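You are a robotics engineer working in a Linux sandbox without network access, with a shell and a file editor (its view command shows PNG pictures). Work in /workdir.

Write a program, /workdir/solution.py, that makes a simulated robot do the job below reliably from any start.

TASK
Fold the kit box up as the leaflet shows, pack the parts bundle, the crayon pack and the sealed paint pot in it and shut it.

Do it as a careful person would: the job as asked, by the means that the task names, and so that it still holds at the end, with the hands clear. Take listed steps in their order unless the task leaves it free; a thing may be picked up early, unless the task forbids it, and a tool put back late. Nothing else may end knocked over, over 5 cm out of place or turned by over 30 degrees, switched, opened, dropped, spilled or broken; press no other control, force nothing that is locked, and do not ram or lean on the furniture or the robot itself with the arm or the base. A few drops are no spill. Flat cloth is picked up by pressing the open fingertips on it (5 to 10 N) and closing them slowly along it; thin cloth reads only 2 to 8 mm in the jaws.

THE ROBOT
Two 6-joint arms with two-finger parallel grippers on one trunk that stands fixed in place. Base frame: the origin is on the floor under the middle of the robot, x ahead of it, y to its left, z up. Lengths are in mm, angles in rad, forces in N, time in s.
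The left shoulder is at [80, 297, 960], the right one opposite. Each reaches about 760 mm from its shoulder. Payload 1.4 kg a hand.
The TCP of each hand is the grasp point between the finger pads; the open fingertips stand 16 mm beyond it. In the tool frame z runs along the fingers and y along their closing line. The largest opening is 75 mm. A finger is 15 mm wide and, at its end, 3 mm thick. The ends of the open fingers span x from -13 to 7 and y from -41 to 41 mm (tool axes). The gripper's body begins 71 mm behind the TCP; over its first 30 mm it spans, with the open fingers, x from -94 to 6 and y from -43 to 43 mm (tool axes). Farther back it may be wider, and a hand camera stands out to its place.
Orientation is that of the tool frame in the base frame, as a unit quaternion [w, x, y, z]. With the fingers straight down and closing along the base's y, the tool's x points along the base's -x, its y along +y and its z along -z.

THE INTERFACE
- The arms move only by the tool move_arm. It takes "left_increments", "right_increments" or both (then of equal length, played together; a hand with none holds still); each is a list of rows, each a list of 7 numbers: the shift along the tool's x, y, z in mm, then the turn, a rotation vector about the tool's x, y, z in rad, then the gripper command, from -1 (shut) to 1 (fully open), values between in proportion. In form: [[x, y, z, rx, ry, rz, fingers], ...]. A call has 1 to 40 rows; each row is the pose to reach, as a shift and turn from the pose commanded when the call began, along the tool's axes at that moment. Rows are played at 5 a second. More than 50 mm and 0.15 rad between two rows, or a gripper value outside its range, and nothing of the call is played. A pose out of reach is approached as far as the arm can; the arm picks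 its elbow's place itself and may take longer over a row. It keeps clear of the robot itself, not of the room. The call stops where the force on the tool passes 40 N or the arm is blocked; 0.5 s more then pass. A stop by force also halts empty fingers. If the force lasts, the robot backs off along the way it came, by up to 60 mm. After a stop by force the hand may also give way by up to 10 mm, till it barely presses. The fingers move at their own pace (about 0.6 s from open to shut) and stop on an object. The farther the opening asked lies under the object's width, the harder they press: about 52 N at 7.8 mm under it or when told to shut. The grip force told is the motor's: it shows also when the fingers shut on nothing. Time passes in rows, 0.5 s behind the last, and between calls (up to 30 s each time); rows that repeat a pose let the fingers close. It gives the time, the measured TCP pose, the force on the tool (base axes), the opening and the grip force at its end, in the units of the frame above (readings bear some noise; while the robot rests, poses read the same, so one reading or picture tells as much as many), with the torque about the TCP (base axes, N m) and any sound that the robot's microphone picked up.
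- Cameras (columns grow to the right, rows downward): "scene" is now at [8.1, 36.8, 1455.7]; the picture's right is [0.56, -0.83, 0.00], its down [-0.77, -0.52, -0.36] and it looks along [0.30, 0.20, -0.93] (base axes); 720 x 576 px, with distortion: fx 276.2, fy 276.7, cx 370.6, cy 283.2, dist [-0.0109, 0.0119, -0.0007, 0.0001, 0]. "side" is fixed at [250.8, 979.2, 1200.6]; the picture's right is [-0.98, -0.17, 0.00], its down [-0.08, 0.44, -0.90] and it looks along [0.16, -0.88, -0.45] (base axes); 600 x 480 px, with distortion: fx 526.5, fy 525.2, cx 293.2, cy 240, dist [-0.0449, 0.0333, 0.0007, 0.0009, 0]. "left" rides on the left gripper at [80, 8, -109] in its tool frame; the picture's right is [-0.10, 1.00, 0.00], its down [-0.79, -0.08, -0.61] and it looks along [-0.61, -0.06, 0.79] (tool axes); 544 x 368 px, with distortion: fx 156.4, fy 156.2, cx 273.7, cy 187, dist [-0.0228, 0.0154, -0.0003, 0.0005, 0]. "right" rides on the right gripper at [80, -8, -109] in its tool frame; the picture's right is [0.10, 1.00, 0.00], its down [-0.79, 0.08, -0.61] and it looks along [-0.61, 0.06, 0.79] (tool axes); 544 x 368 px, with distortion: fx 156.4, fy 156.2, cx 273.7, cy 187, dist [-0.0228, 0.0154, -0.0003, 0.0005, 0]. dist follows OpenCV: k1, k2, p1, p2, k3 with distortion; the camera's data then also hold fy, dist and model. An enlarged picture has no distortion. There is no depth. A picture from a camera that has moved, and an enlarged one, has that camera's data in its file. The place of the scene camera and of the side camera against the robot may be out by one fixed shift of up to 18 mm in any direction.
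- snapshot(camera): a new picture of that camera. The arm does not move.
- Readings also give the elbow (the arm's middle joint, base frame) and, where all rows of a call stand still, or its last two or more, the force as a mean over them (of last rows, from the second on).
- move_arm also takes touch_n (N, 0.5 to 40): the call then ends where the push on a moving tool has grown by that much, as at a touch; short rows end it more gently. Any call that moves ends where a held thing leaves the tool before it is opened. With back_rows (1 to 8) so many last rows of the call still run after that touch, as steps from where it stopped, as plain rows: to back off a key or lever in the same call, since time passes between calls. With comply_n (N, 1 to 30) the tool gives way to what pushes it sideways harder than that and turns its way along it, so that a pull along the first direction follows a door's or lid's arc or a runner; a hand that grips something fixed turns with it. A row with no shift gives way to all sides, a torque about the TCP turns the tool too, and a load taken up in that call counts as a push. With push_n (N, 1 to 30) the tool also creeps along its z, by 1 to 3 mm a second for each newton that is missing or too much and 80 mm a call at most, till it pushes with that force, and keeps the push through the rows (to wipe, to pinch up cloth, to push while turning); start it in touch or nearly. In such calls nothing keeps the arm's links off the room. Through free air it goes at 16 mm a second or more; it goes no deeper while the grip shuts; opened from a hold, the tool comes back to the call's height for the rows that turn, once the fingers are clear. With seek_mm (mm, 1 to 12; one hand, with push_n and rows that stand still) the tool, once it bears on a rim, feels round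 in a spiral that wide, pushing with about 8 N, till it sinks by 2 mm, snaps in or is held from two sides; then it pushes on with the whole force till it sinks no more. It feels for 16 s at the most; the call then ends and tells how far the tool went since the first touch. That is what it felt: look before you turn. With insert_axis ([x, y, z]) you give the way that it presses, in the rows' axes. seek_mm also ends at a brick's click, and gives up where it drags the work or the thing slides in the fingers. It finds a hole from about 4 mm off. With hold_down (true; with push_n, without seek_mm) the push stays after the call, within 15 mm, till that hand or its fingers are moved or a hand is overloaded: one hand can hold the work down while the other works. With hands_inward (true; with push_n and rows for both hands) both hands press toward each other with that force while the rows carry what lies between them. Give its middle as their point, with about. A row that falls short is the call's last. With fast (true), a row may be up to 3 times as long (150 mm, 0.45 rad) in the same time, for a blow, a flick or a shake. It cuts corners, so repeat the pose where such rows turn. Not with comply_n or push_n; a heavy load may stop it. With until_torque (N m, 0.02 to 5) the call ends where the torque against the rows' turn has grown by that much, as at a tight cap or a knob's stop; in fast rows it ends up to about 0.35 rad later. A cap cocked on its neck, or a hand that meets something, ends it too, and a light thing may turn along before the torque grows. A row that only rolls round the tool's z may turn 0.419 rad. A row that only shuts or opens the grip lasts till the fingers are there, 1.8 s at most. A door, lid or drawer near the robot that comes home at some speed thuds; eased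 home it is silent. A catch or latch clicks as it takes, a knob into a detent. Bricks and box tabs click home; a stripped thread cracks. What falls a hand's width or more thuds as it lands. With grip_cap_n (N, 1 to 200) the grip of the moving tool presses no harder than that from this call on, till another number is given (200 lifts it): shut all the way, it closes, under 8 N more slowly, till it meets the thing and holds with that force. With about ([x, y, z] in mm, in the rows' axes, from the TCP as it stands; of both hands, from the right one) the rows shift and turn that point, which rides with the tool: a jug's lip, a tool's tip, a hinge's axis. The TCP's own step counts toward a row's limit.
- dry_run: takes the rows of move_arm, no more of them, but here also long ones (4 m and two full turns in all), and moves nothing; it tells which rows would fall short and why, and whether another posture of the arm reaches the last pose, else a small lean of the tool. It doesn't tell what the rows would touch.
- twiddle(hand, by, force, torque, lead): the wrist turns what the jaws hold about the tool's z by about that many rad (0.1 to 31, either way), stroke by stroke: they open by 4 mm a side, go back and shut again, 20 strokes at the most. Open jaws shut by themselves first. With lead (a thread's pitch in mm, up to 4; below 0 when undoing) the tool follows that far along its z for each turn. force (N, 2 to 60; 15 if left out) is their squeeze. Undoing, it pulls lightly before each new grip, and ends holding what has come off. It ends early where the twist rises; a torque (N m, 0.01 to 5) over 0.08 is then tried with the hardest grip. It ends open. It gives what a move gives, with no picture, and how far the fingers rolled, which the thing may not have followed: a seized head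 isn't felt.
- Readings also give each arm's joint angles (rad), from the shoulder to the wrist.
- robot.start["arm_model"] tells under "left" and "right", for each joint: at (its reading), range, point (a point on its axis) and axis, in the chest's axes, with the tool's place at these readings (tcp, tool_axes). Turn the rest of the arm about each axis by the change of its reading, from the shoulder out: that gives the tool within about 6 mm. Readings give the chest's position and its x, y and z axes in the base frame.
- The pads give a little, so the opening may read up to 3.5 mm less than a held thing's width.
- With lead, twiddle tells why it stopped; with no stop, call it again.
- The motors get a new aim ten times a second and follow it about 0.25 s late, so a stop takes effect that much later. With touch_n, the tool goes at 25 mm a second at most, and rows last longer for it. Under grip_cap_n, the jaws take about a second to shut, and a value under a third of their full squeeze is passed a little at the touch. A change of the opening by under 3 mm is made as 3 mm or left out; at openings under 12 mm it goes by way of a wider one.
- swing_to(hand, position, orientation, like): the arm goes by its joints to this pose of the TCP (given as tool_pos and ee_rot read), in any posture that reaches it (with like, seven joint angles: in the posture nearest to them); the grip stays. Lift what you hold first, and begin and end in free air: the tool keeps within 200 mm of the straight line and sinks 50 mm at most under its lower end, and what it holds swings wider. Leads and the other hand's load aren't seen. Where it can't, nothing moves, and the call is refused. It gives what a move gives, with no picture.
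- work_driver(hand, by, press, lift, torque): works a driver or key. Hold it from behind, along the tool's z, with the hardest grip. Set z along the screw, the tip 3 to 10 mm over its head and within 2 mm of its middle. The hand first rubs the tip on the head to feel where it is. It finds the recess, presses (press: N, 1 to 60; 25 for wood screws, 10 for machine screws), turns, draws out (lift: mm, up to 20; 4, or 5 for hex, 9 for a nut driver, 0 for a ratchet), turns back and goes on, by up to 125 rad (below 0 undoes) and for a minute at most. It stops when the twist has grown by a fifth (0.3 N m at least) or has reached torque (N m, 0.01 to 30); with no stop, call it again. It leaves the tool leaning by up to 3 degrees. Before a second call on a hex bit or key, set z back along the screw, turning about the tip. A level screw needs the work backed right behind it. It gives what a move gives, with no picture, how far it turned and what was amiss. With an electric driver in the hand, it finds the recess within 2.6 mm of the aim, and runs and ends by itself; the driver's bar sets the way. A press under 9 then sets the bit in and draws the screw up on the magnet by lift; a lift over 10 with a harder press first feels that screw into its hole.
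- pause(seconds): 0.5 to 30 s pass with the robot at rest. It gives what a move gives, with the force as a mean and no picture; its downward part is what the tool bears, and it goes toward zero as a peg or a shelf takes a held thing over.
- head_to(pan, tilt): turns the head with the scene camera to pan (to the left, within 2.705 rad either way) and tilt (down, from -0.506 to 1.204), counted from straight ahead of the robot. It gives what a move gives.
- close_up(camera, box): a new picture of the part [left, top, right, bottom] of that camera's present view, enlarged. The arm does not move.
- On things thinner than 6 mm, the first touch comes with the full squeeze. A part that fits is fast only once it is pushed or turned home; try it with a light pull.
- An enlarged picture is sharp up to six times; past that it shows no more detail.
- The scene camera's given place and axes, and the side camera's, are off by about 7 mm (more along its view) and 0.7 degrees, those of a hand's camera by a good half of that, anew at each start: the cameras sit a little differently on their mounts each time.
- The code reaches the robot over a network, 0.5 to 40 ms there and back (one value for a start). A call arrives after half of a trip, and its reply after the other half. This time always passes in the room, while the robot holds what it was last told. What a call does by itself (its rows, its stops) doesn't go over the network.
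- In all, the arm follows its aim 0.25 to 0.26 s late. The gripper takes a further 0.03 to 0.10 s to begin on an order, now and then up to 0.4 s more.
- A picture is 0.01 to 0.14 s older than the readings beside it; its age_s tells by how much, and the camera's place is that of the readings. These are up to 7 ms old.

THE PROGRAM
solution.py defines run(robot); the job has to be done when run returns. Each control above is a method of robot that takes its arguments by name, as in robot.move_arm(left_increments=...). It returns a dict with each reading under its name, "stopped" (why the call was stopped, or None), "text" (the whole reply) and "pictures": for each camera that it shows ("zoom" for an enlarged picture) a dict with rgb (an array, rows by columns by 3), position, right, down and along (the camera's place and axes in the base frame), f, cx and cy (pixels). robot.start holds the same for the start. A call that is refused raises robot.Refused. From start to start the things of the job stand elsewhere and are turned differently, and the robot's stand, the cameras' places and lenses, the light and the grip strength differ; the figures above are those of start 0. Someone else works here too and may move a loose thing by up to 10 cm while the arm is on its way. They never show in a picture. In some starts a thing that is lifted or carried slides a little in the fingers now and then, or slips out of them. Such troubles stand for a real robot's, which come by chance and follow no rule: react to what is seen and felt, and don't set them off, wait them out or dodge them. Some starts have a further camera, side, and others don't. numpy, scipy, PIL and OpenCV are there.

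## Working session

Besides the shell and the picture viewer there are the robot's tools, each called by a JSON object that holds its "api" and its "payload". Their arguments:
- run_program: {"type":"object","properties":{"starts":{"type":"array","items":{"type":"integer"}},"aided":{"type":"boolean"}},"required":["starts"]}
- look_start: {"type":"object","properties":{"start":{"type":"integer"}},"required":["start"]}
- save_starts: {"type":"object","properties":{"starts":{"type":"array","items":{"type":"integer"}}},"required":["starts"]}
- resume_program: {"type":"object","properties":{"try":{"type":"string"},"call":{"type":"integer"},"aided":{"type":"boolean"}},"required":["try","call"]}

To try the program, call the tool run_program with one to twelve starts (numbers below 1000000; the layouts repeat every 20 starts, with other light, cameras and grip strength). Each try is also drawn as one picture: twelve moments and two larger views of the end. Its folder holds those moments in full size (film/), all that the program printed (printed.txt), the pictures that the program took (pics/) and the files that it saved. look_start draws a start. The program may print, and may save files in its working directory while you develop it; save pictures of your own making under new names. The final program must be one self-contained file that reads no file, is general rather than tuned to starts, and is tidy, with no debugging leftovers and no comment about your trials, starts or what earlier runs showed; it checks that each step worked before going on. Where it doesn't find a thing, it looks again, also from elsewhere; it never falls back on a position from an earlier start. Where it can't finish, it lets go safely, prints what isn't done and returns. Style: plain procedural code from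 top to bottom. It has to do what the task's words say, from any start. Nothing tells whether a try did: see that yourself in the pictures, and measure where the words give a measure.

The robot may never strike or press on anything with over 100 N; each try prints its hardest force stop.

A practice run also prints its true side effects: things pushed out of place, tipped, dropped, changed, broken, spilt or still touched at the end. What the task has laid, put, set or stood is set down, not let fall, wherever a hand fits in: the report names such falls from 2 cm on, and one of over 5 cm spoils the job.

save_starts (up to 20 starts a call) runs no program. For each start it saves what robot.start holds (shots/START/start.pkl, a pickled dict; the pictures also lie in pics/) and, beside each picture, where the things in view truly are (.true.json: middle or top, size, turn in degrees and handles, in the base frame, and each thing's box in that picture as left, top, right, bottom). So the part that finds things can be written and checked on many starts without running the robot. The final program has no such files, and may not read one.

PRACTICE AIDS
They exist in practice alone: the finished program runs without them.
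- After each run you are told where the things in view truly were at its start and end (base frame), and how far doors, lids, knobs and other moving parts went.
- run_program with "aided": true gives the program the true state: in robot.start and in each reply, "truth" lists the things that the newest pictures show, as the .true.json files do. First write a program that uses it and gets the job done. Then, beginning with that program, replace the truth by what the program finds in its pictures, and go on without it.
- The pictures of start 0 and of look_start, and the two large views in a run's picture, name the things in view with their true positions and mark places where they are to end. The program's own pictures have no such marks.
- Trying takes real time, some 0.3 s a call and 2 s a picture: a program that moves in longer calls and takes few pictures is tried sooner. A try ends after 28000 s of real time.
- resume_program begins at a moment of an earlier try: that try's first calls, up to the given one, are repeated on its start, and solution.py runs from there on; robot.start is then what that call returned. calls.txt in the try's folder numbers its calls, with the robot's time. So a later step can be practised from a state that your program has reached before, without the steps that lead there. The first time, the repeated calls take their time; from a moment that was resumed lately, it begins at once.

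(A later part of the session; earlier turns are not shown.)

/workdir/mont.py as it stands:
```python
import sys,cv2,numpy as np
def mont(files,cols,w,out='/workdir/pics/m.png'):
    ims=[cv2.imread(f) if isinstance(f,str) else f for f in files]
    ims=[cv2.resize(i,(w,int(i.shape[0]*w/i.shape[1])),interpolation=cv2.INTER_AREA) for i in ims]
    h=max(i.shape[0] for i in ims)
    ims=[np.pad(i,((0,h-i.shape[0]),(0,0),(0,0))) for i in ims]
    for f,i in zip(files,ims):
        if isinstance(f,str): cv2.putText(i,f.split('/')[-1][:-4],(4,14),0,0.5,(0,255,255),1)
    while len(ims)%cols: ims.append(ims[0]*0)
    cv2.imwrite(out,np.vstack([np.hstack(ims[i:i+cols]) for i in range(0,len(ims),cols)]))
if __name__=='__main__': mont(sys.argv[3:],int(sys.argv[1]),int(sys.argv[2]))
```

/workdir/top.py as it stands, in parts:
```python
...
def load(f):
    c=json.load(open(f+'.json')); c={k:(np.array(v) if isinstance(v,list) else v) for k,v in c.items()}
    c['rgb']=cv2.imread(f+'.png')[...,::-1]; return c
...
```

```bash
cd /workdir && cat job.py
```

```text
from dev import *


def inner_tip(side, width):
    return (0, side * (width / 2 + 1.6), 16)


def outer_pad(side, width):
    return (0, -side * width / 2, 16)


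def best_side(hand, poses):
    """Of the two ways round for the tool, the one that leaves the joints most room. poses(side): (p, R, point)."""
    return max((1, -1), key=lambda side: min(min(pose_joints(hand, *pose)[1] for pose in poses(side)), 0.5)
               - 0.02 * np.abs(pose_joints(hand, *poses(side)[0])[0] - S["goal"][hand]).max())


def eased(hand, p, R, point=TIP):
    """These axes, leaned toward the shoulder as far as it takes to reach p."""
    leans = [rot(np.radians(a) * heading(toward_shoulder(hand, p)[0] + 90)) @ R for a in range(0, 60, 4)]
    return next((R for R in leans if pose_joints(hand, p, R, point)[1] > 0.04), R)


def travel(hand, p, R, opening, point=TIP, height=75):
    """Up, over at that height, and down to p."""
    here = where(hand)
    if here[2] < height - 10:
        here[2] = height
        move(hand, here, eased(hand, here, to_box(*chain(hand, S["goal"][hand])[:2])[1]), pace=40)
    anchor(hand)
    above = np.array([p[0], p[1], max(p[2], height)])
    swing(hand, pose_joints(hand, above, eased(hand, above, R, point), point)[0], opening)
    move(hand, p, R, opening, point, pace=25)


def pin(hand, spot, R, opening, point, force=20):
    """Set one fingertip down on the card and press."""
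    move(hand, spot + 5 * Z, R, opening, point, pace=12)
    settle(hand)
    follow(hand, step(spot - 2 * Z, R, opening, point, pace=3), step(spot, R, opening, point, (0, 0, -force), pace=4))


def width(hand):
    return S["reply"][hand + "_width"]


def crease(hand, hinge, inward, length, side, leans=(24, 36), inside=5, squeeze=20, hold=0):
    """With one fingertip on the card beside a hinge, the other lifts the edge beyond it."""
    R = lambda lean: axes(inward + 90 * side, lean, inward)
    tip = lambda w=None: inner_tip(side, width(hand) if w is None else w)
    down = (0, 0, -27)
    spot, span = hinge + inside * heading(inward), length + inside - 3.2
    pin(hand, spot, R(-3.3), span + 7, tip(span + 7), 27)
    follow(hand, *[step(spot, None, span + k, tip(span + max(k, 0)), down, wait=2 * (k == -9)) for k in (3.7, 0.4, -3, -9)],
           grip_cap_n=squeeze)
    for lean in leans:
        move(hand, spot, R(lean), span - 9, tip(), down, pace=12, wait=hold * (lean == leans[-1]))
    say(hand, str(lean), tip())
    follow(hand, step(spot, None, None, tip(), pace=10), step(spot + 16 * Z, None, None, tip(), pace=8)); say(hand, "up", tip())


def scoop(hand, hinge, inward, length, side, most):
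    """Take a slightly raised panel by its rim, and fold it over to that angle."""
    n = heading(inward)
    R = lambda lean: axes(inward + 90 * side, lean, inward)
    foot, w = hinge * [1, 1, 0], length + 7
    move(hand, foot - (length + 3) * n + 22 * Z, R(-6), w, outer_pad(side, w), pace=20)
    move(hand, foot - (length + 3) * n + 6 * Z, R(-6), w, outer_pad(side, w), pace=10)
    settle(hand)
    move(hand, foot - (length + 1) * n, R(-6), w, outer_pad(side, w), pace=3, wait=1)
    follow(hand, step(foot - (length - 4) * n + 1 * Z, R(-6), 26, outer_pad(side, 26), pace=4, wait=2),
           step(foot - (length - 9) * n + 7 * Z, R(-6), 14, outer_pad(side, 14), pace=4, wait=2), grip_cap_n=200)
    rim = lambda angle: foot + 1.35 * Z + (length - 12) * (np.sin(np.radians(angle)) * Z - np.cos(np.radians(angle)) * n)
    follow(hand, step(foot - 10 * n + (length - 19) * Z, R(-4), 0, pace=7), step(rim(85), R(-4), 0, pace=7, wait=1)); say(hand, "pinch")
    follow(hand, *[step(rim(angle), R(angle - 90), 0, pace=20) for angle in (105, most)], step(rim(most), wait=4)); say(hand, "over")
    follow(hand, *[step(rim(angle), R(angle - 90), 0, pace=25) for angle in (105, 80)], step(rim(80), None, 44, wait=2),
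           step(rim(80) + 32 * Z, None, 44)); say(hand, "off")


def overbend(hand, hinge, inward, length, side, most):
    """One fingertip holds the card down while the other lays a standing panel far over, so that it springs back to upright."""
    gap, poses = length + 5.5, []
    for angle in (45, 65, 80, 95, 110, 122, 134, (134 + most) / 2, most):
        lean = np.interp(angle, [60, 80, 95, 110, 125, 145, 168], [0, 12, 24, 31, 35, 34, 21])
        closing, along, face = (heading(d)[:2] for d in (180 - lean, 180 - angle, 270 - angle))
        corner = CARD / 2 * face - [gap, CARD / 2 + 3.3 * np.sin(np.radians(lean))]
        w = (corner + length * along) @ closing if angle - 90 <= lean else corner @ face / (closing @ face)
        poses.append((axes(inward + 90 * side, lean, inward), w, inner_tip(side, w)))
    spot, down = hinge + (gap + 1.6) * heading(inward), (0, 0, -27)
    pin(hand, spot, *poses[0], 27); say(hand, "pin", poses[0][2])
    for k in (1, 4, 7):
        follow(hand, *[step(spot, *pose, down, pace=15) for pose in poses[k:k + 3]], grip_cap_n=200); say(hand, "bend", poses[min(k + 2, 8)][2])
    follow(hand, step(spot, *poses[-1], down, wait=25), *[step(spot, *poses[k], down) for k in (6, 4, 2, 1)],
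           step(spot, *poses[1], pace=15), step(spot + (length + 12) * Z, *poses[1], pace=15)); say(hand, "off")
    return poses


def fold_up(hand, name, most):
    _, (u, v), lies, outline = PANELS[name]
    hinge, inward = np.array([u, v, CARD]), lies + 180
    length = max(np.subtract(outline, (u, v)) @ heading(lies)[:2])
    side = best_side(hand, lambda side: [(hinge + z * Z, axes(inward + 90 * side, lean, inward), TIP)
                                         for z, lean in ((0, -6), (20, 40))])
    travel(hand, hinge + 55 * Z, axes(inward + 90 * side), length + 9, inner_tip(side, length + 9))
    tlook(hand, ["lid"])
    crease(hand, hinge, inward, length, side)
    scoop(hand, hinge, inward, length, side, 118)
    S["angle"][name] = 60
    tlook(hand, ["lid", name])
    overbend(hand, hinge, inward, length, side, most)
    S["angle"][name] = 88
    tlook(hand, ["lid", name])


EAR_PATHS = {  # From the wall's corner, inward and outward: the pinned tip, the lean, and the other tip's way and tilt.
    "front": ((55, 12), 5, ((-21, 12, 0), (-14, 20, 0), (-7, 28, 0), (1, 33, 0), (9, 35, 0), (15, 35, 0), (21, 33, 0), (26, 29, 0),
                            (28, 24, 0), (28, 18, 0), (26, 12, 0), (21, 2, 0), (18, -5, 0))),
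    "back": ((55, -3), 7, ((-16, 22, 20), (-7, 30, 26), (2, 35, 30), (10, 36, 30), (17, 34, 30), (24, 30, 30), (29, 23, 30),
                           (31, 14, 27), (29, 4, 20), (26, -6, 10), (22, -15, 3), (18, -22, 0), (15.5, -25, 0)))}


def fold_ear(hand, which, end):
    """One fingertip holds the card down while the other goes round the ear's hinge."""
    flip = np.array([1 if which == "left" else -1, 1 if end == "back" else -1])
    pivot, lean, path = EAR_PATHS[end]
    spot, poses = np.array([*(flip * (np.array([-94, 78.1]) + pivot)), CARD]), []
    for x, y, tilt in path:
        d = flip * np.subtract(pivot, (x, y))
        way, w = np.degrees(np.arctan2(d[1], d[0])), np.hypot(*d) / np.cos(np.radians(lean)) - 1.6
        poses.append((axes(way + 90 * flip[0], lean, way) @ rot(-np.radians(tilt) * Y), w,
                      np.add(inner_tip(flip[0], w), [min(tilt, 6), 0, 0])))
    travel(hand, spot + 50 * Z, *poses[0])
    tlook(hand, [which + " side"])
    pin(hand, spot, *poses[0], 16); say(hand, "pin", poses[0][2])
    for k in (1, 4, 7, 10):
        follow(hand, *[step(spot, *pose, (0, 0, -16), pace=15) for pose in poses[k:k + 3]], grip_cap_n=200); say(hand, "sweep", poses[k + 2][2])
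    follow(hand, step(spot, *poses[-1], (0, 0, -16), wait=25), *[step(spot, *pose, (0, 0, -16), pace=25) for pose in poses[11:6:-1]],
           step(spot, *poses[7], pace=15), step(spot + 50 * Z, *poses[7], pace=15)); say(hand, "off")
    S["angle"][f"{which} {end} ear"] = 80
    tlook(hand, [which + " side", f"{which} {end} ear"])


def hold_base(spot):
    """The left hand keeps the box from sliding."""
    back = toward_shoulder("left", spot)[0]
    R = axes(back, 15, back)
    travel("left", spot + 25 * Z, R, 0)
    pin("left", spot, R, 0, (6, 0, 16), 27); say("left", "hold")


def facing(lean, aside, turn=0):
    """The right hand's axes at the front wall: closing across it, leaning out by `lean` and to the left by `aside`."""
    return rot(np.radians(turn) * Z) @ rot(np.radians(lean) * X) @ axes(180, aside, 180)


def front_lean():
    return next((a for a in range(10, 40, 5) if min(pose_joints("right", [-25, v, z], facing(lean, a))[1]
                                                    for v, z, lean in ((-126, 110, 10), (-94, 55, 5), (-75, 10, 0))) > 0.12), 40)


def together(legs, **options):
    """Both hands follow their legs, row for row."""
    return send({hand: motor_rows(hand, path_goals(hand, legs[hand])) for hand in legs}, **options)


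def tipped(tilt, push=(0, 0, 0), pace=25.0, out=18):
    """The left hand's leg that tips the box, held by its right side, about the lid's hinge."""
    R, pivot = rot(-np.radians(tilt) * X), np.array([0, 121.0, 0])
    lean = rot(np.radians(out) * Y)
    return step(pivot + R @ ([94, 54, 1] + lean @ (10 * Z) - pivot), R @ lean @ axes(90, 22, 90), 0, push=push, pace=pace)


def hold_side():
    hand, p, R = "left", tipped(0)["p"], tipped(0)["R"]
    travel(hand, p - 58 * R[:, 2], R, 40)
    tlook(hand, ["right side"])
    follow(hand, step(p + 5 * Z, R, 40, pace=15), step(p, R, 30, pace=5), step(p, R, 0, wait=3), grip_cap_n=200); say(hand, "side")


def raise_front(u=-25.0):
    """The left hand tips the box and lowers it again past the right hand's fingers."""
    hand, aside = "right", front_lean()
    R = lambda lean: facing(lean, aside)
    nose = (6, 3.3, 16)
    follow("left", *[tipped(t) for t in (8, 16, 24, 32)]); say("left", "tipped")
    pic((0, -40, 60), 150)
    travel(hand, np.array([u, -150, 190.0]), R(10), 0, nose, 190)
    follow(hand, step([u, -140, 108], R(10), 0, nose), step([u, -126, 108], R(10), 0, nose)); say(hand, "beside", nose)
    pic((0, -40, 60), 150)
    keep("tipped")
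    path = np.array([(32, -126, 108, 10), (24, -120, 104, 10), (16, -115, 92, 10), (8, -106, 76, 8), (0, -94, 55, 5)])
    for a, b in zip(path, path[1:]):
        rows = np.linspace(a, b, 4)[1:]
        together({"left": [tipped(t, (0, -2, 0), pace=99) for t, _, _, _ in rows],
                  hand: [step([u, v, z], R(lean), 0, nose, (0, 2, 2), pace=99) for _, v, z, lean in rows]}); say(hand, "lower", nose)
    follow("left", tipped(0, (0, -2, -8))); say("left", "down")
    pic((0, -40, 40), 130)
    keep("raised")


def guide(hand, legs, lag, within=3.5, tries=2, shift=lambda: 0, tag="guide"):
    """Follow the legs against a load: the aim is led on by what the hand has fallen short. Gives that lead."""
    for leg in legs:
        for _ in range(tries):
            follow(hand, dict(leg, p=leg["p"] + shift() + lag))
            miss = leg["p"] + shift() - where(hand, leg["point"])
            lag = np.clip(lag + 0.8 * miss, -30, 30)
            say(hand, f"{tag} {miss.round()}", leg["point"])
            if np.linalg.norm(miss) < within:
                break
    return lag


def roll_over(u=-25.0):
    hand, aside = "right", front_lean()
    R = facing(0, aside)
    nose = lambda w: (6, w / 2 + 3.3, 16)
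    leg = lambda v, z, w, push=(0, 0, 0), **more: step([u, v, z], R, w, nose(w), push, pace=7, **more)
    arc = lambda a, force: leg(-82.5 + 30 * np.sin(np.radians(a)), 39 + 30 * np.cos(np.radians(a)), 40,
                               force * np.array([0, np.cos(np.radians(a + 15)), -np.sin(np.radians(a + 15))]))
    follow("left", tipped(0, (0, -4, -12), out=-1)); say("left", "upright")
    lag = guide(hand, [arc(0, 3), arc(20, 6.5), arc(36, 7.5)], np.zeros(3), tries=2, tag="over")
    lag = guide(hand, [leg(-65, 53, 40, (0, 4, -11)), leg(-65, 45, 40, (0, 3, -15)), leg(-65, 39, 40, (0, 2, -18), wait=3)], lag, tries=3, tag="top")
    pic((0, -80, 30), 110)
    keep("over")
    lag[2] = 0
    lag = guide(hand, [leg(-56, 38, 38, (0, 1, -9))], lag, tag="out")
    lag[1] = 0
    guide(hand, [leg(-55, 28, 34, (0, -1, -8)), leg(-57, 18, 27, (0, 0, -7)), leg(-59, 11, 22, (0, 0, -5))], lag, tag="die")
    pic((0, -80, 30), 110)
    keep("die")
    follow(hand, *[step([u, -78, 9], R, w, (6, 0, 16), (0, 0, -8), pace=4, wait=1) for w in (18, 14, 10)], grip_cap_n=200); say(hand, "closed", (6, 0, 16))
    move(hand, [u, -78, 9], R, 0, (6, 0, 16), (0, 0, -8), wait=3); say(hand, "squeeze", (6, 0, 16))
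    pic((0, -80, 30), 110)


def by_wall(grip, tilt, rise=0, shift=(0, 0), push=0, opening=0, **more):
    """The left hand's leg that puts the tray, held by its right side, into that pose."""
    v, lean = grip
    R, t = tray_pose(tilt, rise)
    return step(R @ [94, v, 14] + t + [*shift, 0], R @ axes(90, lean, 90), opening, push=(0, 0, -push), **more)


def raise_back(grip=(-20, -10), shift=(0, -110)):
    hand = "left"
    leg = lambda: by_wall(grip, 0)
    travel(hand, leg()["p"] - 38 * leg()["R"][:, 2], leg()["R"], 40, height=52)
    tlook(hand, ["back wall"])
    p, R = leg()["p"], leg()["R"]
    follow(hand, step(p - 6 * R[:, 2], R, 40, pace=15), step(p, R, 30, pace=5), step(p, R, 0, wait=3), grip_cap_n=200); say(hand, "wall")
    follow(hand, by_wall(grip, 14, 12), by_wall(grip, 28, 22, (0, -30)), by_wall(grip, 30, 24, shift)); say(hand, "slid")
    shift_box(np.eye(3), np.array([*shift, 0]))
    follow(hand, *[by_wall(grip, tilt, rise, push=push, pace=18) for tilt, rise, push in ((45, 15, 4), (60, 4, 7), (78, 0, 9), (93, 0, 9))]); say(hand, "tipped")
    follow(hand, by_wall(grip, 93, push=9, wait=25), by_wall(grip, 70, push=3), *[by_wall(grip, tilt) for tilt in (48, 26)]); say(hand, "back")
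    leg = by_wall(grip, 26, opening=40, wait=3)
    follow(hand, leg, dict(leg, p=leg["p"] - 38 * leg["R"][:, 2], wait=0)); say(hand, "left")
    S["angle"].update({"back wall": 43, "lid": 9})


def survey(free):
    """The left hand looks at the box from above its left side."""
    travel("left", np.array([-10, 70, 190.0]), axes(180, 15, 180), 50, height=190)
    tlook("left", free, True)


def on_panel(name, angle, p, R, back=0, tilt=0, **more):
    """The leg that brings the fingertips to p, R of the flat blank, as the panel stands at that angle."""
    RP, tP = panel_pose(name, {**S["angle"], name: angle, "tilt": tilt})
    return step(RP @ (p - back * R[:, 2]) + tP, RP @ R, **more)


def fold_wing(which, most=150):
    hand, name, out = "left", which + " wing", 1 if which == "right" else -1
    p = np.array([out * 109.4, 238, CARD / 2])
    R = rot(-out * np.radians(12) * Z) @ np.column_stack([-out * X, -out * Z, -Y])
    at = lambda angle, **more: on_panel(name, angle, p, R, **more)
    leg = at(0, back=45)
    travel(hand, leg["p"], leg["R"], 40, height=190); say(hand, "above")
    follow(hand, at(0, back=6, pace=15), at(0, opening=24, pace=6), at(0, opening=0, wait=3), grip_cap_n=200); say(hand, "pinch")
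    pic((0, 130, 90), 130)
    for angles in ((20, 40, 60), (80, 100, 120), (135, most)):
        follow(hand, *[at(angle) for angle in angles]); say(hand, f"roll {angles[-1]}")
    pic((0, 130, 90), 130)
    follow(hand, at(most, wait=25), *[at(angle) for angle in (130, 110, 88)], at(88, opening=22, wait=2), at(88, back=50)); say(hand, "off")
    S["angle"][name] = 88


def fold_flap(side=1):
    hand, flat = "left", S["angle"]["back wall"] + S["angle"]["lid"]
    p, R = np.array([0, 284, CARD / 2]), np.column_stack([side * X, side * Z, -Y])
    at = lambda angle, part=0, **more: on_panel("flap", angle, p, R, tilt=part * flat, **more)
    leg = at(0, back=40)
    travel(hand, leg["p"], leg["R"], 40, height=190); say(hand, "above")
    follow(hand, at(0, back=6, pace=15), at(0, opening=24, pace=6), at(0, opening=0, wait=3), grip_cap_n=200); say(hand, "pinch")
    follow(hand, at(10, 0.3), at(30, 0.6), at(55, 0.85), at(75, 1), at(90, 1)); say(hand, f"laid {at(90, 1)['p']}")
    pic((0, 200, 40), 130)
    follow(hand, at(115, 1, wait=10), at(90, 1), at(66, 1, wait=1)); say(hand, "rest")
    shift_box(np.eye(3), where(hand) - at(66, 1)["p"])
    follow(hand, at(66, 1, opening=57, wait=2)); say(hand, "open")
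    keep("flap")
    overbend(hand, np.array([0, 271.8, CARD]), -90, 29.6, side, 168)
    pic((0, 200, 40), 130)
    S["angle"]["flap"] = 97
```

```bash
cd /workdir && cat pack.py; cat t9.py; cat solution.py; cat show.sh
```

```text
from job import *

GOODS = {"parts bundle": ((84, 50, 16), (-30, 32)), "crayon pack": ((74, 40, 17), (-34, -33)),
         "sealed paint pot": ((38, 38, 24), (48, 0))}
PAD = np.array([0.0, 0, 10])


def colours(rgb):
    """Which pixels have each of the colours on the table."""
    r, g, b = np.log(cv2.GaussianBlur(rgb.astype(np.float32), (0, 0), 0.8) + 8).transpose(2, 0, 1)
    white = (r - g > -0.06) & (r - b > -0.08) & (r - b < 0.3) & (g > 4.15)
    return {"table": (r - b < -0.12) & (g - b < 0), "white": white, "orange": r - g > 0.42,
            "yellow": (g - b > 0.7) & (r - g < 0.42), "card": (r - g > 0.05) & (r - g < 0.42) & (r - b >= 0.3) & (g - b < 0.7)}


def top_view(cam, centre, half, height, scale=1):
    """The picture as seen from straight above on the plane at that height: rows along u, columns along v."""
    u, v = np.meshgrid(*[c + np.arange(-half, half, scale) for c in centre[:2]], indexing="ij")
    at = project(cam, np.stack([u, v, np.full(u.shape, height)], axis=-1)).astype(np.float32)
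    return cv2.remap(cam["rgb"], at[..., 0], at[..., 1], cv2.INTER_LINEAR)


def inside(p):
    return abs(p[0]) < 90 and abs(p[1]) < 78


def locate(cam, name, near, within, close=False):
    """The place and heading of one of the goods in a picture, or None. From close by its height is measured, too."""
    length, wide, high = GOODS[name][0]
    half, level = within + 70, near[2] + high
    seen, corner = colours(top_view(cam, near, half, level)), near[:2] - half
    turns = np.radians(np.arange(5, 360, 10))
    around = np.column_stack([np.cos(turns), np.sin(turns)])
    block = lambda l, w, r: np.sign(around) * [l / 2 - r, w / 2 - r] + r * around
    key, parts = {"parts bundle": ("white", [(block(length, wide, 6), seen["card"] | seen["white"]), (block(33, wide, 0), seen["white"])]),
                  "crayon pack": ("yellow", [(block(length, wide, 0), seen["yellow"])]),
                  "sealed paint pot": ("orange", [(block(length, wide, 19), seen["orange"] | seen["white"])])}[name]

    parts = [(outline, cv2.morphologyEx(colour.astype(np.uint8), cv2.MORPH_CLOSE, np.ones((5, 5))) > 0) for outline, colour in parts]

    def masks(x):
        for outline, colour in parts:
            flat = outline @ rot(np.radians(x[2]) * Z)[:2, :2].T + x[:2] - cam["position"][:2]
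            below = cam["position"][2] - near[2] - close * np.clip(x[3], -14, 14)
            points = np.concatenate([flat * (cam["position"][2] - level) / (below - z) for z in (0, high)]) + cam["position"][:2] - corner
            hull = cv2.convexHull((points[:, ::-1] * 16).astype(np.int32))
            yield cv2.fillConvexPoly(np.zeros(colour.shape, np.uint8), hull, 255, cv2.LINE_AA, 4) / np.float32(255), colour

    cost = lambda x: sum(mask.sum() - 2 * mask[colour].sum() for mask, colour in masks(x))
    count, _, stats, middles = cv2.connectedComponentsWithStats(seen[key].astype(np.uint8))
    best, found = 0.6, None
    for k in range(1, count):
        if 200 < stats[k, 4] < 9000 and np.abs(middles[k] - half).max() < within + 20:
            x = min((np.array([*(middles[k, ::-1] + corner), yaw, 0]) for yaw in range(0, 180, 15)), key=cost)
            for size in (6, 3):
                x = minimize(cost, x, method="Nelder-Mead",
                             options=dict(initial_simplex=np.vstack([x, x + size * np.eye(4)]), xatol=0.3, fatol=5)).x
            match = min(mask[colour].sum() / (mask.sum() + (cv2.dilate(mask, np.ones((15, 15))) - mask)[colour].sum())
                        for mask, colour in list(masks(x))[-1 if inside(x) else 0:])
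            if match > best:
                best, found = match, (np.array([x[0], x[1], near[2] + close * np.clip(x[3], -14, 14)]), x[2])
    S["match"] = best
    return found


def find(name):
    t = truth()
    if name not in t or "kit box" not in t:
        S["reply"] = dict(S["reply"], truth=S["robot"].snapshot(camera="scene")["truth"]); t = truth()
    b, g = t["kit box"], t[name]
    p = rot(-np.radians(b["yaw"]) * Z) @ (np.array(g["centre"]) - [*b["centre"][:2], 740])
    return p - [0, 0, GOODS[name][0][2] / 2], g["yaw"] - b["yaw"]


def tilted(camera, tilt, aside=0):
    return axes(camera, tilt, camera) @ rot(np.radians(aside) * X)


def room(hand, p, R, heights, point=TIP):
    return min(pose_joints(hand, p + z * Z, R, point)[1] for z in heights)


def plan_grasp(name, p, yaw):
    slot = np.array([*GOODS[name][1], CARD])
    cameras = range(90, 280, 15) if "pot" in name else (yaw, yaw + 180)
    for aside in (0, -5, 5, -10, 10):
        for tilt in range(0, 40, 5):
            for camera in cameras:
                if min(room("right", p, tilted(camera, tilt, aside), (5, 55), PAD), room("right", slot, tilted(180, tilt, aside), (5, 60), PAD)) > 0.04:
                    return camera, tilt, aside


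def rake(name, p, yaw, by=75):
    hand, size = "right", GOODS[name][0]
    back = toward_shoulder(hand, p)[0]
    way = min((yaw + 90, yaw - 90), key=lambda a: -heading(a) @ heading(back))
    start = p - (size[1] / 2 + 12) * heading(way) + 4 * Z
    for lean, tilt, side in sorted(((l, t, s) for l in range(0, 65, 5) for t in range(-20, 45, 5) for s in (1, -1)), key=lambda a: a[0] + 0.6 * abs(a[1])):
        R = rot(np.radians(lean) * heading(way + 90)) @ tilted(way + 90 * side, tilt)
        ahead = start - 14 * np.tan(np.radians(lean)) * heading(way)
        if room(hand, ahead, R, (0, 30)) > 0.03:
            break
    print("rake", way, lean, tilt, side)
    travel(hand, ahead + 30 * Z, R, 0, height=60)
    move(hand, ahead + 3 * Z, R, pace=10); settle(hand); say(hand, "behind")
    move(hand, ahead + 3 * Z + (by + 12) * heading(way), R, pace=10); say(hand, "raked")
    move(hand, ahead + 40 * Z + by * heading(way), R)


def pack(name):
    hand, (size, slot) = "right", GOODS[name]
    for _ in range(3):
        p, yaw = find(name)
        plan = plan_grasp(name, p, yaw)
        print(name, p, yaw, plan)
        if plan:
            break
        rake(name, p, yaw)
    camera, tilt, aside = plan
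    R, wide, low = tilted(camera, tilt, aside), size[1] + 20, 9 + 3 * np.sin(np.radians(tilt)) + 25 * np.sin(np.radians(abs(aside)))
    travel(hand, p + 45 * Z, R, wide, PAD, height=70)
    move(hand, p + low * Z, R, wide, PAD, pace=10); settle(hand); say(hand, "at", PAD)
    move(hand, p + low * Z, R, 0, PAD, wait=4, grip_cap_n=200); say(hand, "grip", PAD)
    down = np.array([*slot, CARD + low])
    move(hand, p * [1, 1, 0] + (low + 52) * Z, R, 0, PAD, pace=20)
    R = tilted(180, tilt, aside)
    move(hand, down + 50 * Z, R, 0, PAD, pace=25); say(hand, "over", PAD)
    move(hand, down + 6 * Z, R, 0, PAD, pace=12); settle(hand)
    move(hand, down - 3 * Z, R, 0, PAD, pace=4, wait=1); say(hand, "set", PAD)
    follow(hand, step(down - 2 * Z, R, size[1] + 9, PAD, wait=3), step(down + 55 * Z, R, None, PAD, pace=15)); say(hand, "off", PAD)
    print("   now", find(name))
from t7 import *
from pack import *
import time
o=pickle.load(open('runs/077_start18/goods.pkl','rb'))
for name,(c,z,(p,yaw)) in o.items():
    for cam in (c,z):
        t=time.time(); r=locate(cam,name,p*[1,1,0]+7*Z,60,True); print(name,r and (r[0]-p,round((r[1]-yaw+90)%180-90,1)),'%.2f %.2fs'%(S['match'],time.time()-t))
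for k in range(20):
    setup(k); d=things(k); st=pickle.load(open(f'shots/{k}/start.pkl','rb')); s=''; t=time.time()
    cam=carried(st['pictures']['scene'],np.eye(3),-740*Z)
    for name in GOODS:
        r=locate(cam,name,np.array([580,-50,7.]),230)
        s+=' | '+(f"{(r[0]-d[name]['centre'])[:2].round()} {(r[1]-d[name]['yaw']+90)%180-90:.0f} {S['match']:.2f}" if r else '-')
    print(k,s,'%.1fs'%(time.time()-t))
import sys; sys.path.insert(0,'/workdir')
from pack import *
def run(robot):
    restore(robot,'075/done')
    park('left')
    out={}
    sc=S['robot'].snapshot(camera='scene')['pictures']['scene']
    u,v=project(sc,np.array([610,-103,760.])); S['robot'].close_up(camera='scene',box=[int(u-75),int(v-60),int(u+75),int(v+60)])
    for name in ("sealed paint pot","crayon pack","parts bundle"):
        p,yaw=find(name); back=toward_shoulder('right',p)[0]
        q=p+[0,0,45]-10*heading(back)
        R=eased('right',q,tilted(back,10))
        travel('right',q,R,75,height=80); say('right',name)
        out[name]=(in_box_frame('right',hand_picture('right')),in_box_frame('right',hand_picture('right',[152,60,392,222])),find(name))
    pickle.dump(out,open('goods.pkl','wb'))
#!/bin/bash
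# show.sh pattern : lines of the newest run
d=$(ls -d runs/* | tail -1); grep -E "$1" $d/printed.txt | cut -c1-170
```

```bash
cd /workdir && ls runs | tail -5 && ls runs/075_start18 runs/075_start18/pics | head -50 && tail -30 runs/075_start18/printed.txt | cut -c1-170; cat reach.py t5.py t7.py t8.py
```

```text
073_start18
074_start18
075_start18
076_start18
077_start18
runs/075_start18:
calls.txt
done.pkl
film
film.png
flap.pkl
look268.pkl
ov04.png
pics
printed.txt
solution.py

runs/075_start18/pics:
294_zoom.json
294_zoom.png
300_zoom.json
300_zoom.png
311_zoom.json
311_zoom.png
316_left.json
316_left.png
317_zoom.json
317_zoom.png
above l [  0.8 257.  168.6] lean [-0. 45.] F [ 1. -1.  2.] w39.9 g0 
pinch l [  0.6 229.  139.2] lean [-0. 45.] F [1. 0. 2.] w2.3 g59  box 462,36,742 33 t0
laid [  0.  271.8  13.5] l [  0.6 269.3  13.8] lean [-0.  1.] F [-2.  5.  2.] w2.3 g58 FL=88 box 456,50,802 33 t44
rest l [  0.1 276.   12.7] lean [-0. 24.] F [-1. -0.  4.] w1.9 g58 FL=65 box 454,51,803 33 t44
open l [ -1.2 276.3  11.6] lean [ 0. 24.] F [-3.  1.  2.] w57.0 g1 LID=6 FL=60 box 460,41,789 33 t35
KEEP flap call 255
pin l [  1.1 236.6  -0.6] lean [-0. -0.] F [-0. -0. 19.] w57.0 g1  box 457,45,799 33 t42
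bend l [  2.3 234.   -0.5] lean [ -1. -23.] F [-2.  6. 25.] w41.4 g0 FL=86
bend l [  3.  232.8  -0.5] lean [ -0. -34.] F [-2.  4. 25.] w24.3 g0 FL=124
bend l [  3.4 236.9  -0.3] lean [ -1. -21.] F [ 1. -2. 23.] w10.6 g0 FL=165
off l [ -0.9 261.   46.5] lean [ 0. -3.] F [ 1.  0. -4.] w49.8 g0 FL=96 box 465,34,776 34 t25
  look 210 [ 3.5 33.9  0. ] 1.1 BW=41 LID=3 FL=92
KEEP done call 269
from job import *
TP=np.load('truepose.npy')
def setup(k):
    x,y,a=TP[k][:3]
    if abs(a)<3.2: a=np.degrees(a)
    S.update(offset={h:np.zeros(6) for h in HANDS},nudge={h:np.zeros(3) for h in HANDS},box=(rot(Z*np.radians(a)),np.array([x,y,740.])))
    return x,y,a
from reach import *
import itertools
def rocked(beta,L,v,lean,du,hv,z=14):
    R=rot(-np.radians(beta)*X); c=np.array([0,81.5,0.])
    return np.array([du,hv+37-37*np.cos(np.radians(L)),37*np.sin(np.radians(L))])+R@(np.array([94,v,z])-c), R@axes(90,lean,90)
def plate(h,p,R,point=TIP):
    q,room=pose_joints(h,p,R,point); tcp,Rb,pts,_=chain(h,q)
    body=[(tcp+Rb@np.array(a),r) for a,r in (((-44,0,-85),52),((-44,0,-130),52),((-44,0,-166),52),((-44,0,-240),52),((80,8,-109),25))]
    d=min(np.hypot(max(b[0]-150,0),max(abs(b[2]-905)-15,0))-r for b,r in body)
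    low=min(b[2]-r-740 for b,r in body)
    return room,d,low
if __name__=='__main__':
  for k in range(20):
    setup(k); best=[]
    for v,lean,du,hv in itertools.product((-30,-10,10),(-25,-15,-5,5),(0,-25),(-95,-60,-25,10,45,81)):
        r=[plate('left',*rocked(b,L,v,lean,d,h)) for b,L,d,h in ((0,0,0,81.5),(30,25,du,hv),(60,0,du,hv),(93,0,du,hv))]
        m=np.min(r,axis=0); best.append((min(m[0],m[1]/100,(m[2]-8)/60),v,lean,du,hv,m.round(2).tolist()))
    best.sort(reverse=True)
    print(k,'%.0f %.0f'%toward_shoulder('left',np.zeros(3)),'%.2f'%best[0][0],best[0][1:],[ '%.2f %d'%(b[0],b[4]) for b in best if b[1:4]==(-10,-15,0)][:1])
from reach import *
import json,itertools
def things(k):
    d={}
    for c in ('scene','side','left','right'):
        try: d.update({t['name']:t for t in json.load(open(f'shots/{k}/pics/000_{c}.true.json'))['things']})
        except FileNotFoundError: pass
    return d
def grasp(hand,p,yaws):
    best=None
    for yaw in yaws:
        for tilt in range(-30,46,5):
            for bad in range(-40,41,2):
                R=axes(yaw)@rot(-np.radians(tilt)*Y)@rot(np.radians(bad)*X)
                if best and abs(bad)+abs(tilt)/100>=best[0]: continue
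                if min(pose_joints(hand,p,R)[1],pose_joints(hand,p-25*R[:,2],R)[1])>0.03: best=(abs(bad)+abs(tilt)/100,yaw,tilt,bad)
    return best
if __name__=='__main__':
  for k in range(20):
    setup(k); S['box']=(np.eye(3),np.array([0,0,740.])); d=things(k); s=''
    for n in ('parts bundle','crayon pack','sealed paint pot'):
        if n not in d: s+=' | ?'; continue
        t=d[n]; p=np.array([*t['centre'][:2],9.]); yaws=[t['yaw'],t['yaw']+180] if 'pot' not in n else range(0,360,30)
        s+=f" | {p[0]:.0f},{p[1]:.0f} y{t['yaw']:.0f}"
        for h in ('right','left'):
            b=grasp(h,p,yaws); s+=f" {h[0]}{toward_shoulder(h,p)[1]:.0f}:"+(f"{b[2]}/{b[3]}" if b else '-')
    print(k,s)
  R=axes(0)@rot(-np.radians(30)*Y); print(R[:,2])
from t7 import *
img=np.full((900,1100,3),255,np.uint8)
px=lambda p:(int(650-p[1]),int(880-p[0]))
def poly(q,col,t=1): cv2.polylines(img,[np.array([px(p) for p in q])],False,col,t,cv2.LINE_AA)
def text(p,s,col): cv2.putText(img,s,px(p),0,.45,col,1,cv2.LINE_AA)
for g in range(-700,900,100): poly([(g,-700),(g,700)],(230,)*3); poly([(0,g),(900,g)],(230,)*3)
geo={}
for k in range(20):
    x,y,a=setup(k); d=things(k); st=pickle.load(open(f'shots/{k}/start.pkl','rb'))
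    cam=st['pictures']['right']
    gx,gy=np.meshgrid(np.arange(-100,900,4.),np.arange(-700,700,4.),indexing='ij')
    P=np.stack([gx,gy,740+0*gx],-1); uv=project(cam,P); im=cam['rgb'].astype(float)
    blue=map_coordinates(im[...,2]-im[...,0],[uv[...,1],uv[...,0]],order=1)>15
    blue=cv2.morphologyEx(blue.astype(np.uint8),cv2.MORPH_OPEN,np.ones((3,3)))>0
    pts=np.array([(gx[i,0],gy[i,np.argmax(blue[i])]) for i in range(55,125) if blue[i].any()])
    for it in range(4):
        c=np.polyfit(*pts.T,1); r=np.abs(np.polyval(c,pts[:,0])-pts[:,1]); pts=pts[r<=np.percentile(r,75)]
    col=tuple(int(v) for v in cv2.cvtColor(np.uint8([[[k*9,255,170]]]),cv2.COLOR_HSV2BGR)[0,0])
    poly([(v,np.polyval(c,v)) for v in (0,700)],col)
    L=d.get('box leaflet'); s=''
    if L:
        e,n=heading(L['yaw'])[:2],heading(L['yaw']+90)[:2]; w,t=L['size'][0]/2,L['size'][1]/2
        q=np.array([L['centre'][:2]+e*w*i+n*t*j for i,j in ((1,1),(1,-1),(-1,-1),(-1,1),(1,1))]); poly(q,col); text(q[1],str(k),col); s=(L['centre'],L['size'],L['yaw']); leaf=q
    C=d['crayon pack']; e,n=heading(C['yaw'])[:2],heading(C['yaw']+90)[:2]
    q=np.array([C['centre'][:2]+e*65*i+n*130*j for i,j in ((1,1),(1,-1),(-1,-1),(-1,1),(1,1))]); poly(q,col); text(C['centre'],str(k),col)
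    poly([(x,y),np.array([x,y])+40*heading(a+90)[:2]],col,2); text((x,y),str(k),col)
    geo[k]=dict(edge=c,leaf=leaf if L else None,board=q)
    print(k,'edge %.0f %.0f'%(np.degrees(np.arctan(c[0])),np.polyval(c,300)),s)
pickle.dump(geo,open('geo.pkl','wb'))
for y in (300,-300): cv2.circle(img,px((60,y)),6,(0,0,255),-1)
poly([(150,-450),(150,450)],(0,0,0),2); cv2.imwrite('pics/m.png',img)
```

View /workdir/pics/leaf.png

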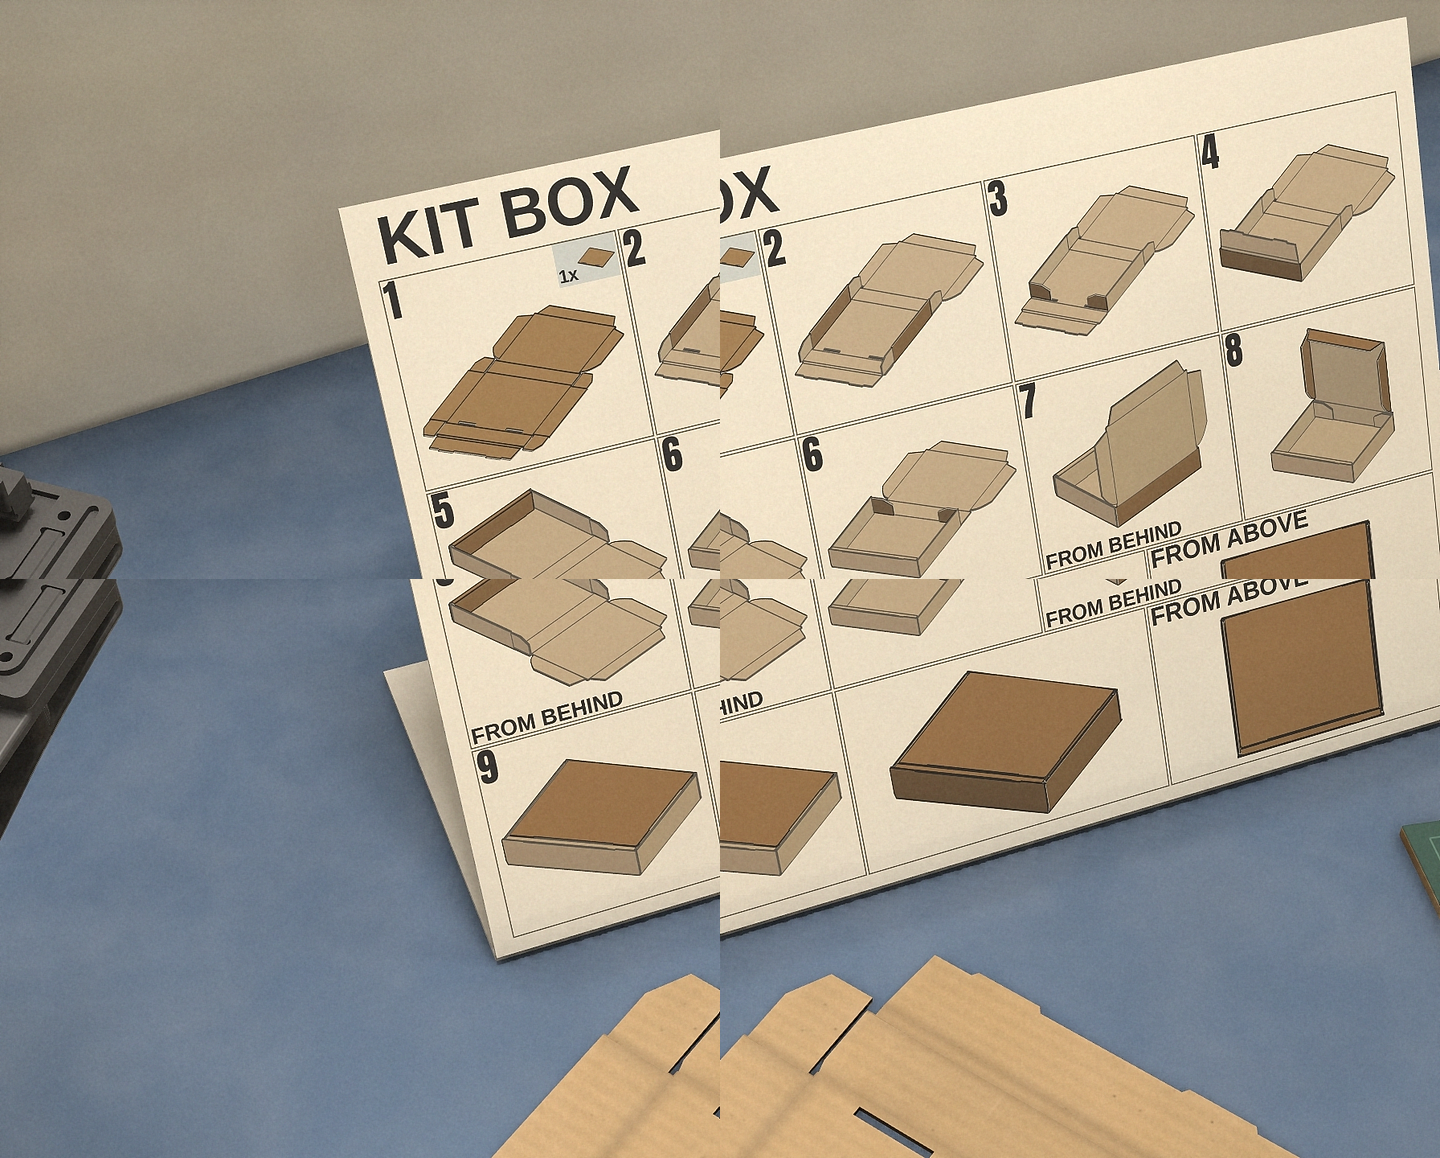

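```bash
cd /workdir && ls runs/075_start18/film runs/077_start18/pics; python3 mont.py 2 700 runs/075_start18/pics/317_zoom.png runs/075_start18/pics/316_left.png runs/077_start18/pics/*scene.png runs/075_start18/film/$(ls runs/075_start18/film | tail -1); python3 - <<'E'
import pickle
S=pickle.load(open('runs/075_start18/done.pkl','rb'))
print(S['angle'],S['box'],S['nudge'],S['opening'])
for t in S['reply'].get('truth',[]): print(t)
E
```

```text
runs/075_start18/film:
00_421s.png
01_421s.png
02_421s.png
03_445s.png
04_445s.png
05_445s.png
06_445s.png
07_445s.png
08_445s.png
09_461s.png
10_461s.png
11_461s.png

runs/077_start18/pics:
319_zoom.json
319_zoom.png
321_scene.json
321_scene.png
322_zoom.json
322_zoom.png
326_right.json
326_right.png
327_zoom.json
327_zoom.png
332_right.json
332_right.png
333_zoom.json
333_zoom.png
338_right.json
338_right.png
339_zoom.json
339_zoom.png
{'left side': 88.4, 'left back ear': 94.2, 'left front ear': 89.4, 'back wall': np.float64(41.07019205605611), 'front wall': 89.3, 'wall top': 81.0, 'inner wall': 97.7, 'left wing': 82.5, 'lid': np.float64(3.481152310577297), 'right side': 90.5, 'right back ear': 94.1, 'right front ear': 89.5, 'right wing': 84.5, 'flap': np.float64(91.73765122249053), 'tilt': 0} (array([[ 0.81946727, -0.57312598,  0.        ],
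       [ 0.57312598,  0.81946727,  0.        ],
       [ 0.        ,  0.        ,  1.        ]]), array([440.75165306,  69.2167908 , 739.8015124 ])) {'left': array([0., 0., 0.]), 'right': array([0., 0., 0.])} {'left': 50, 'right': 0}
{'name': 'kit box', 'centre': [447.0, 65.0, 741.0], 'size': [188.0, 163.0, 3.0], 'yaw': 34.0, 'tilt': 0, 'foot_top_z': [740.0, 743.0]}
{'name': 'parts bundle', 'centre': [658.0, -39.0, 755.0], 'size': [84.0, 50.0, 16.0], 'yaw': -37.0, 'tilt': 0, 'foot_top_z': [747.0, 763.0]}
{'name': 'kit box inside', 'top': [446.0, 67.0, 743.0], 'size': [161.0, 126.0], 'yaw': 34.0}
{'name': 'crayon pack', 'centre': [610.0, -103.0, 755.0], 'size': [74.0, 40.0, 17.0], 'yaw': -37.0, 'tilt': 0, 'foot_top_z': [747.0, 764.0]}
{'name': 'sealed paint pot', 'centre': [563.0, -168.0, 759.0], 'size': [38.0, 38.0, 24.0], 'yaw': -37.0, 'tilt': 0, 'foot_top_z': [747.0, 771.0]}
{'name': 'kit box lid', 'centre': [354.0, 202.0, 818.0], 'moves': 'turns', 'axis': [0.83, 0.56, 0.0], 'pivot': [384.0, 157.0, 764.0], 'now': 7.6, 'shut_open': [90.0, 0.0]}
{'name': 'kit box left lid wing', 'centre': [283.0, 145.0, 830.0], 'handles': [[282.0, 144.0, 840.0]], 'moves': 'turns', 'axis': [-0.4, 0.59, 0.71], 'pivot': [280.0, 152.0, 818.0], 'now': 82.5, 'shut_open': [90.0, 0.0]}
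{'name': 'kit box lid flap', 'centre': [330.0, 239.0, 882.0], 'handles': [[332.0, 235.0, 887.0]], 'moves': 'turns', 'axis': [0.83, 0.56, 0.0], 'pivot': [324.0, 247.0, 872.0], 'now': 89.7, 'shut_open': [90.0, 0.0]}
{'name': 'kit box left back ear', 'centre': [343.0, 88.0, 760.0], 'handles': [[356.0, 96.0, 753.0]], 'moves': 'turns', 'axis': [0.02, 0.02, -1.0], 'pivot': [325.0, 77.0, 761.0], 'now': 94.2, 'shut_open': [90.0, 0.0]}
{'name': 'kit box wall top', 'centre': [491.0, 0.0, 779.0], 'moves': 'turns', 'axis': [-0.83, -0.56, 0.0], 'pivot': [493.0, -3.0, 778.0], 'now': 81.0, 'shut_open': [90.0, 0.0]}
{'name': 'kit box right lid wing', 'centre': [434.0, 247.0, 830.0], 'handles': [[434.0, 247.0, 840.0]], 'moves': 'turns', 'axis': [0.4, -0.59, -0.71], 'pivot': [428.0, 252.0, 818.0], 'now': 84.5, 'shut_open': [90.0, 0.0]}
{'name': 'kit box back wall', 'centre': [393.0, 145.0, 753.0], 'moves': 'turns', 'axis': [0.83, 0.56, 0.0], 'pivot': [401.0, 133.0, 741.0], 'now': 37.4, 'shut_open': [90.0, 0.0]}
{'name': 'kit box left side', 'centre': [368.0, 12.0, 760.0], 'moves': 'turns', 'axis': [-0.56, 0.83, 0.0], 'pivot': [369.0, 13.0, 741.0], 'now': 88.4, 'shut_open': [90.0, 0.0]}
{'name': 'kit box right back ear', 'centre': [464.0, 170.0, 760.0], 'handles': [[452.0, 160.0, 755.0]], 'moves': 'turns', 'axis': [-0.01, 0.0, 1.0], 'pivot': [481.0, 183.0, 761.0], 'now': 94.1, 'shut_open': [90.0, 0.0]}
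{'name': 'kit box inner wall', 'centre': [489.0, 3.0, 761.0], 'handles': [[488.0, 4.0, 751.0]], 'moves': 'turns', 'axis': [-0.83, -0.56, 0.0], 'pivot': [489.0, 3.0, 780.0], 'now': 97.7, 'shut_open': [90.0, 0.0]}
{'name': 'kit box right side', 'centre': [524.0, 118.0, 760.0], 'moves': 'turns', 'axis': [0.56, -0.83, 0.0], 'pivot': [525.0, 118.0, 741.0], 'now': 90.5, 'shut_open': [90.0, 0.0]}
```

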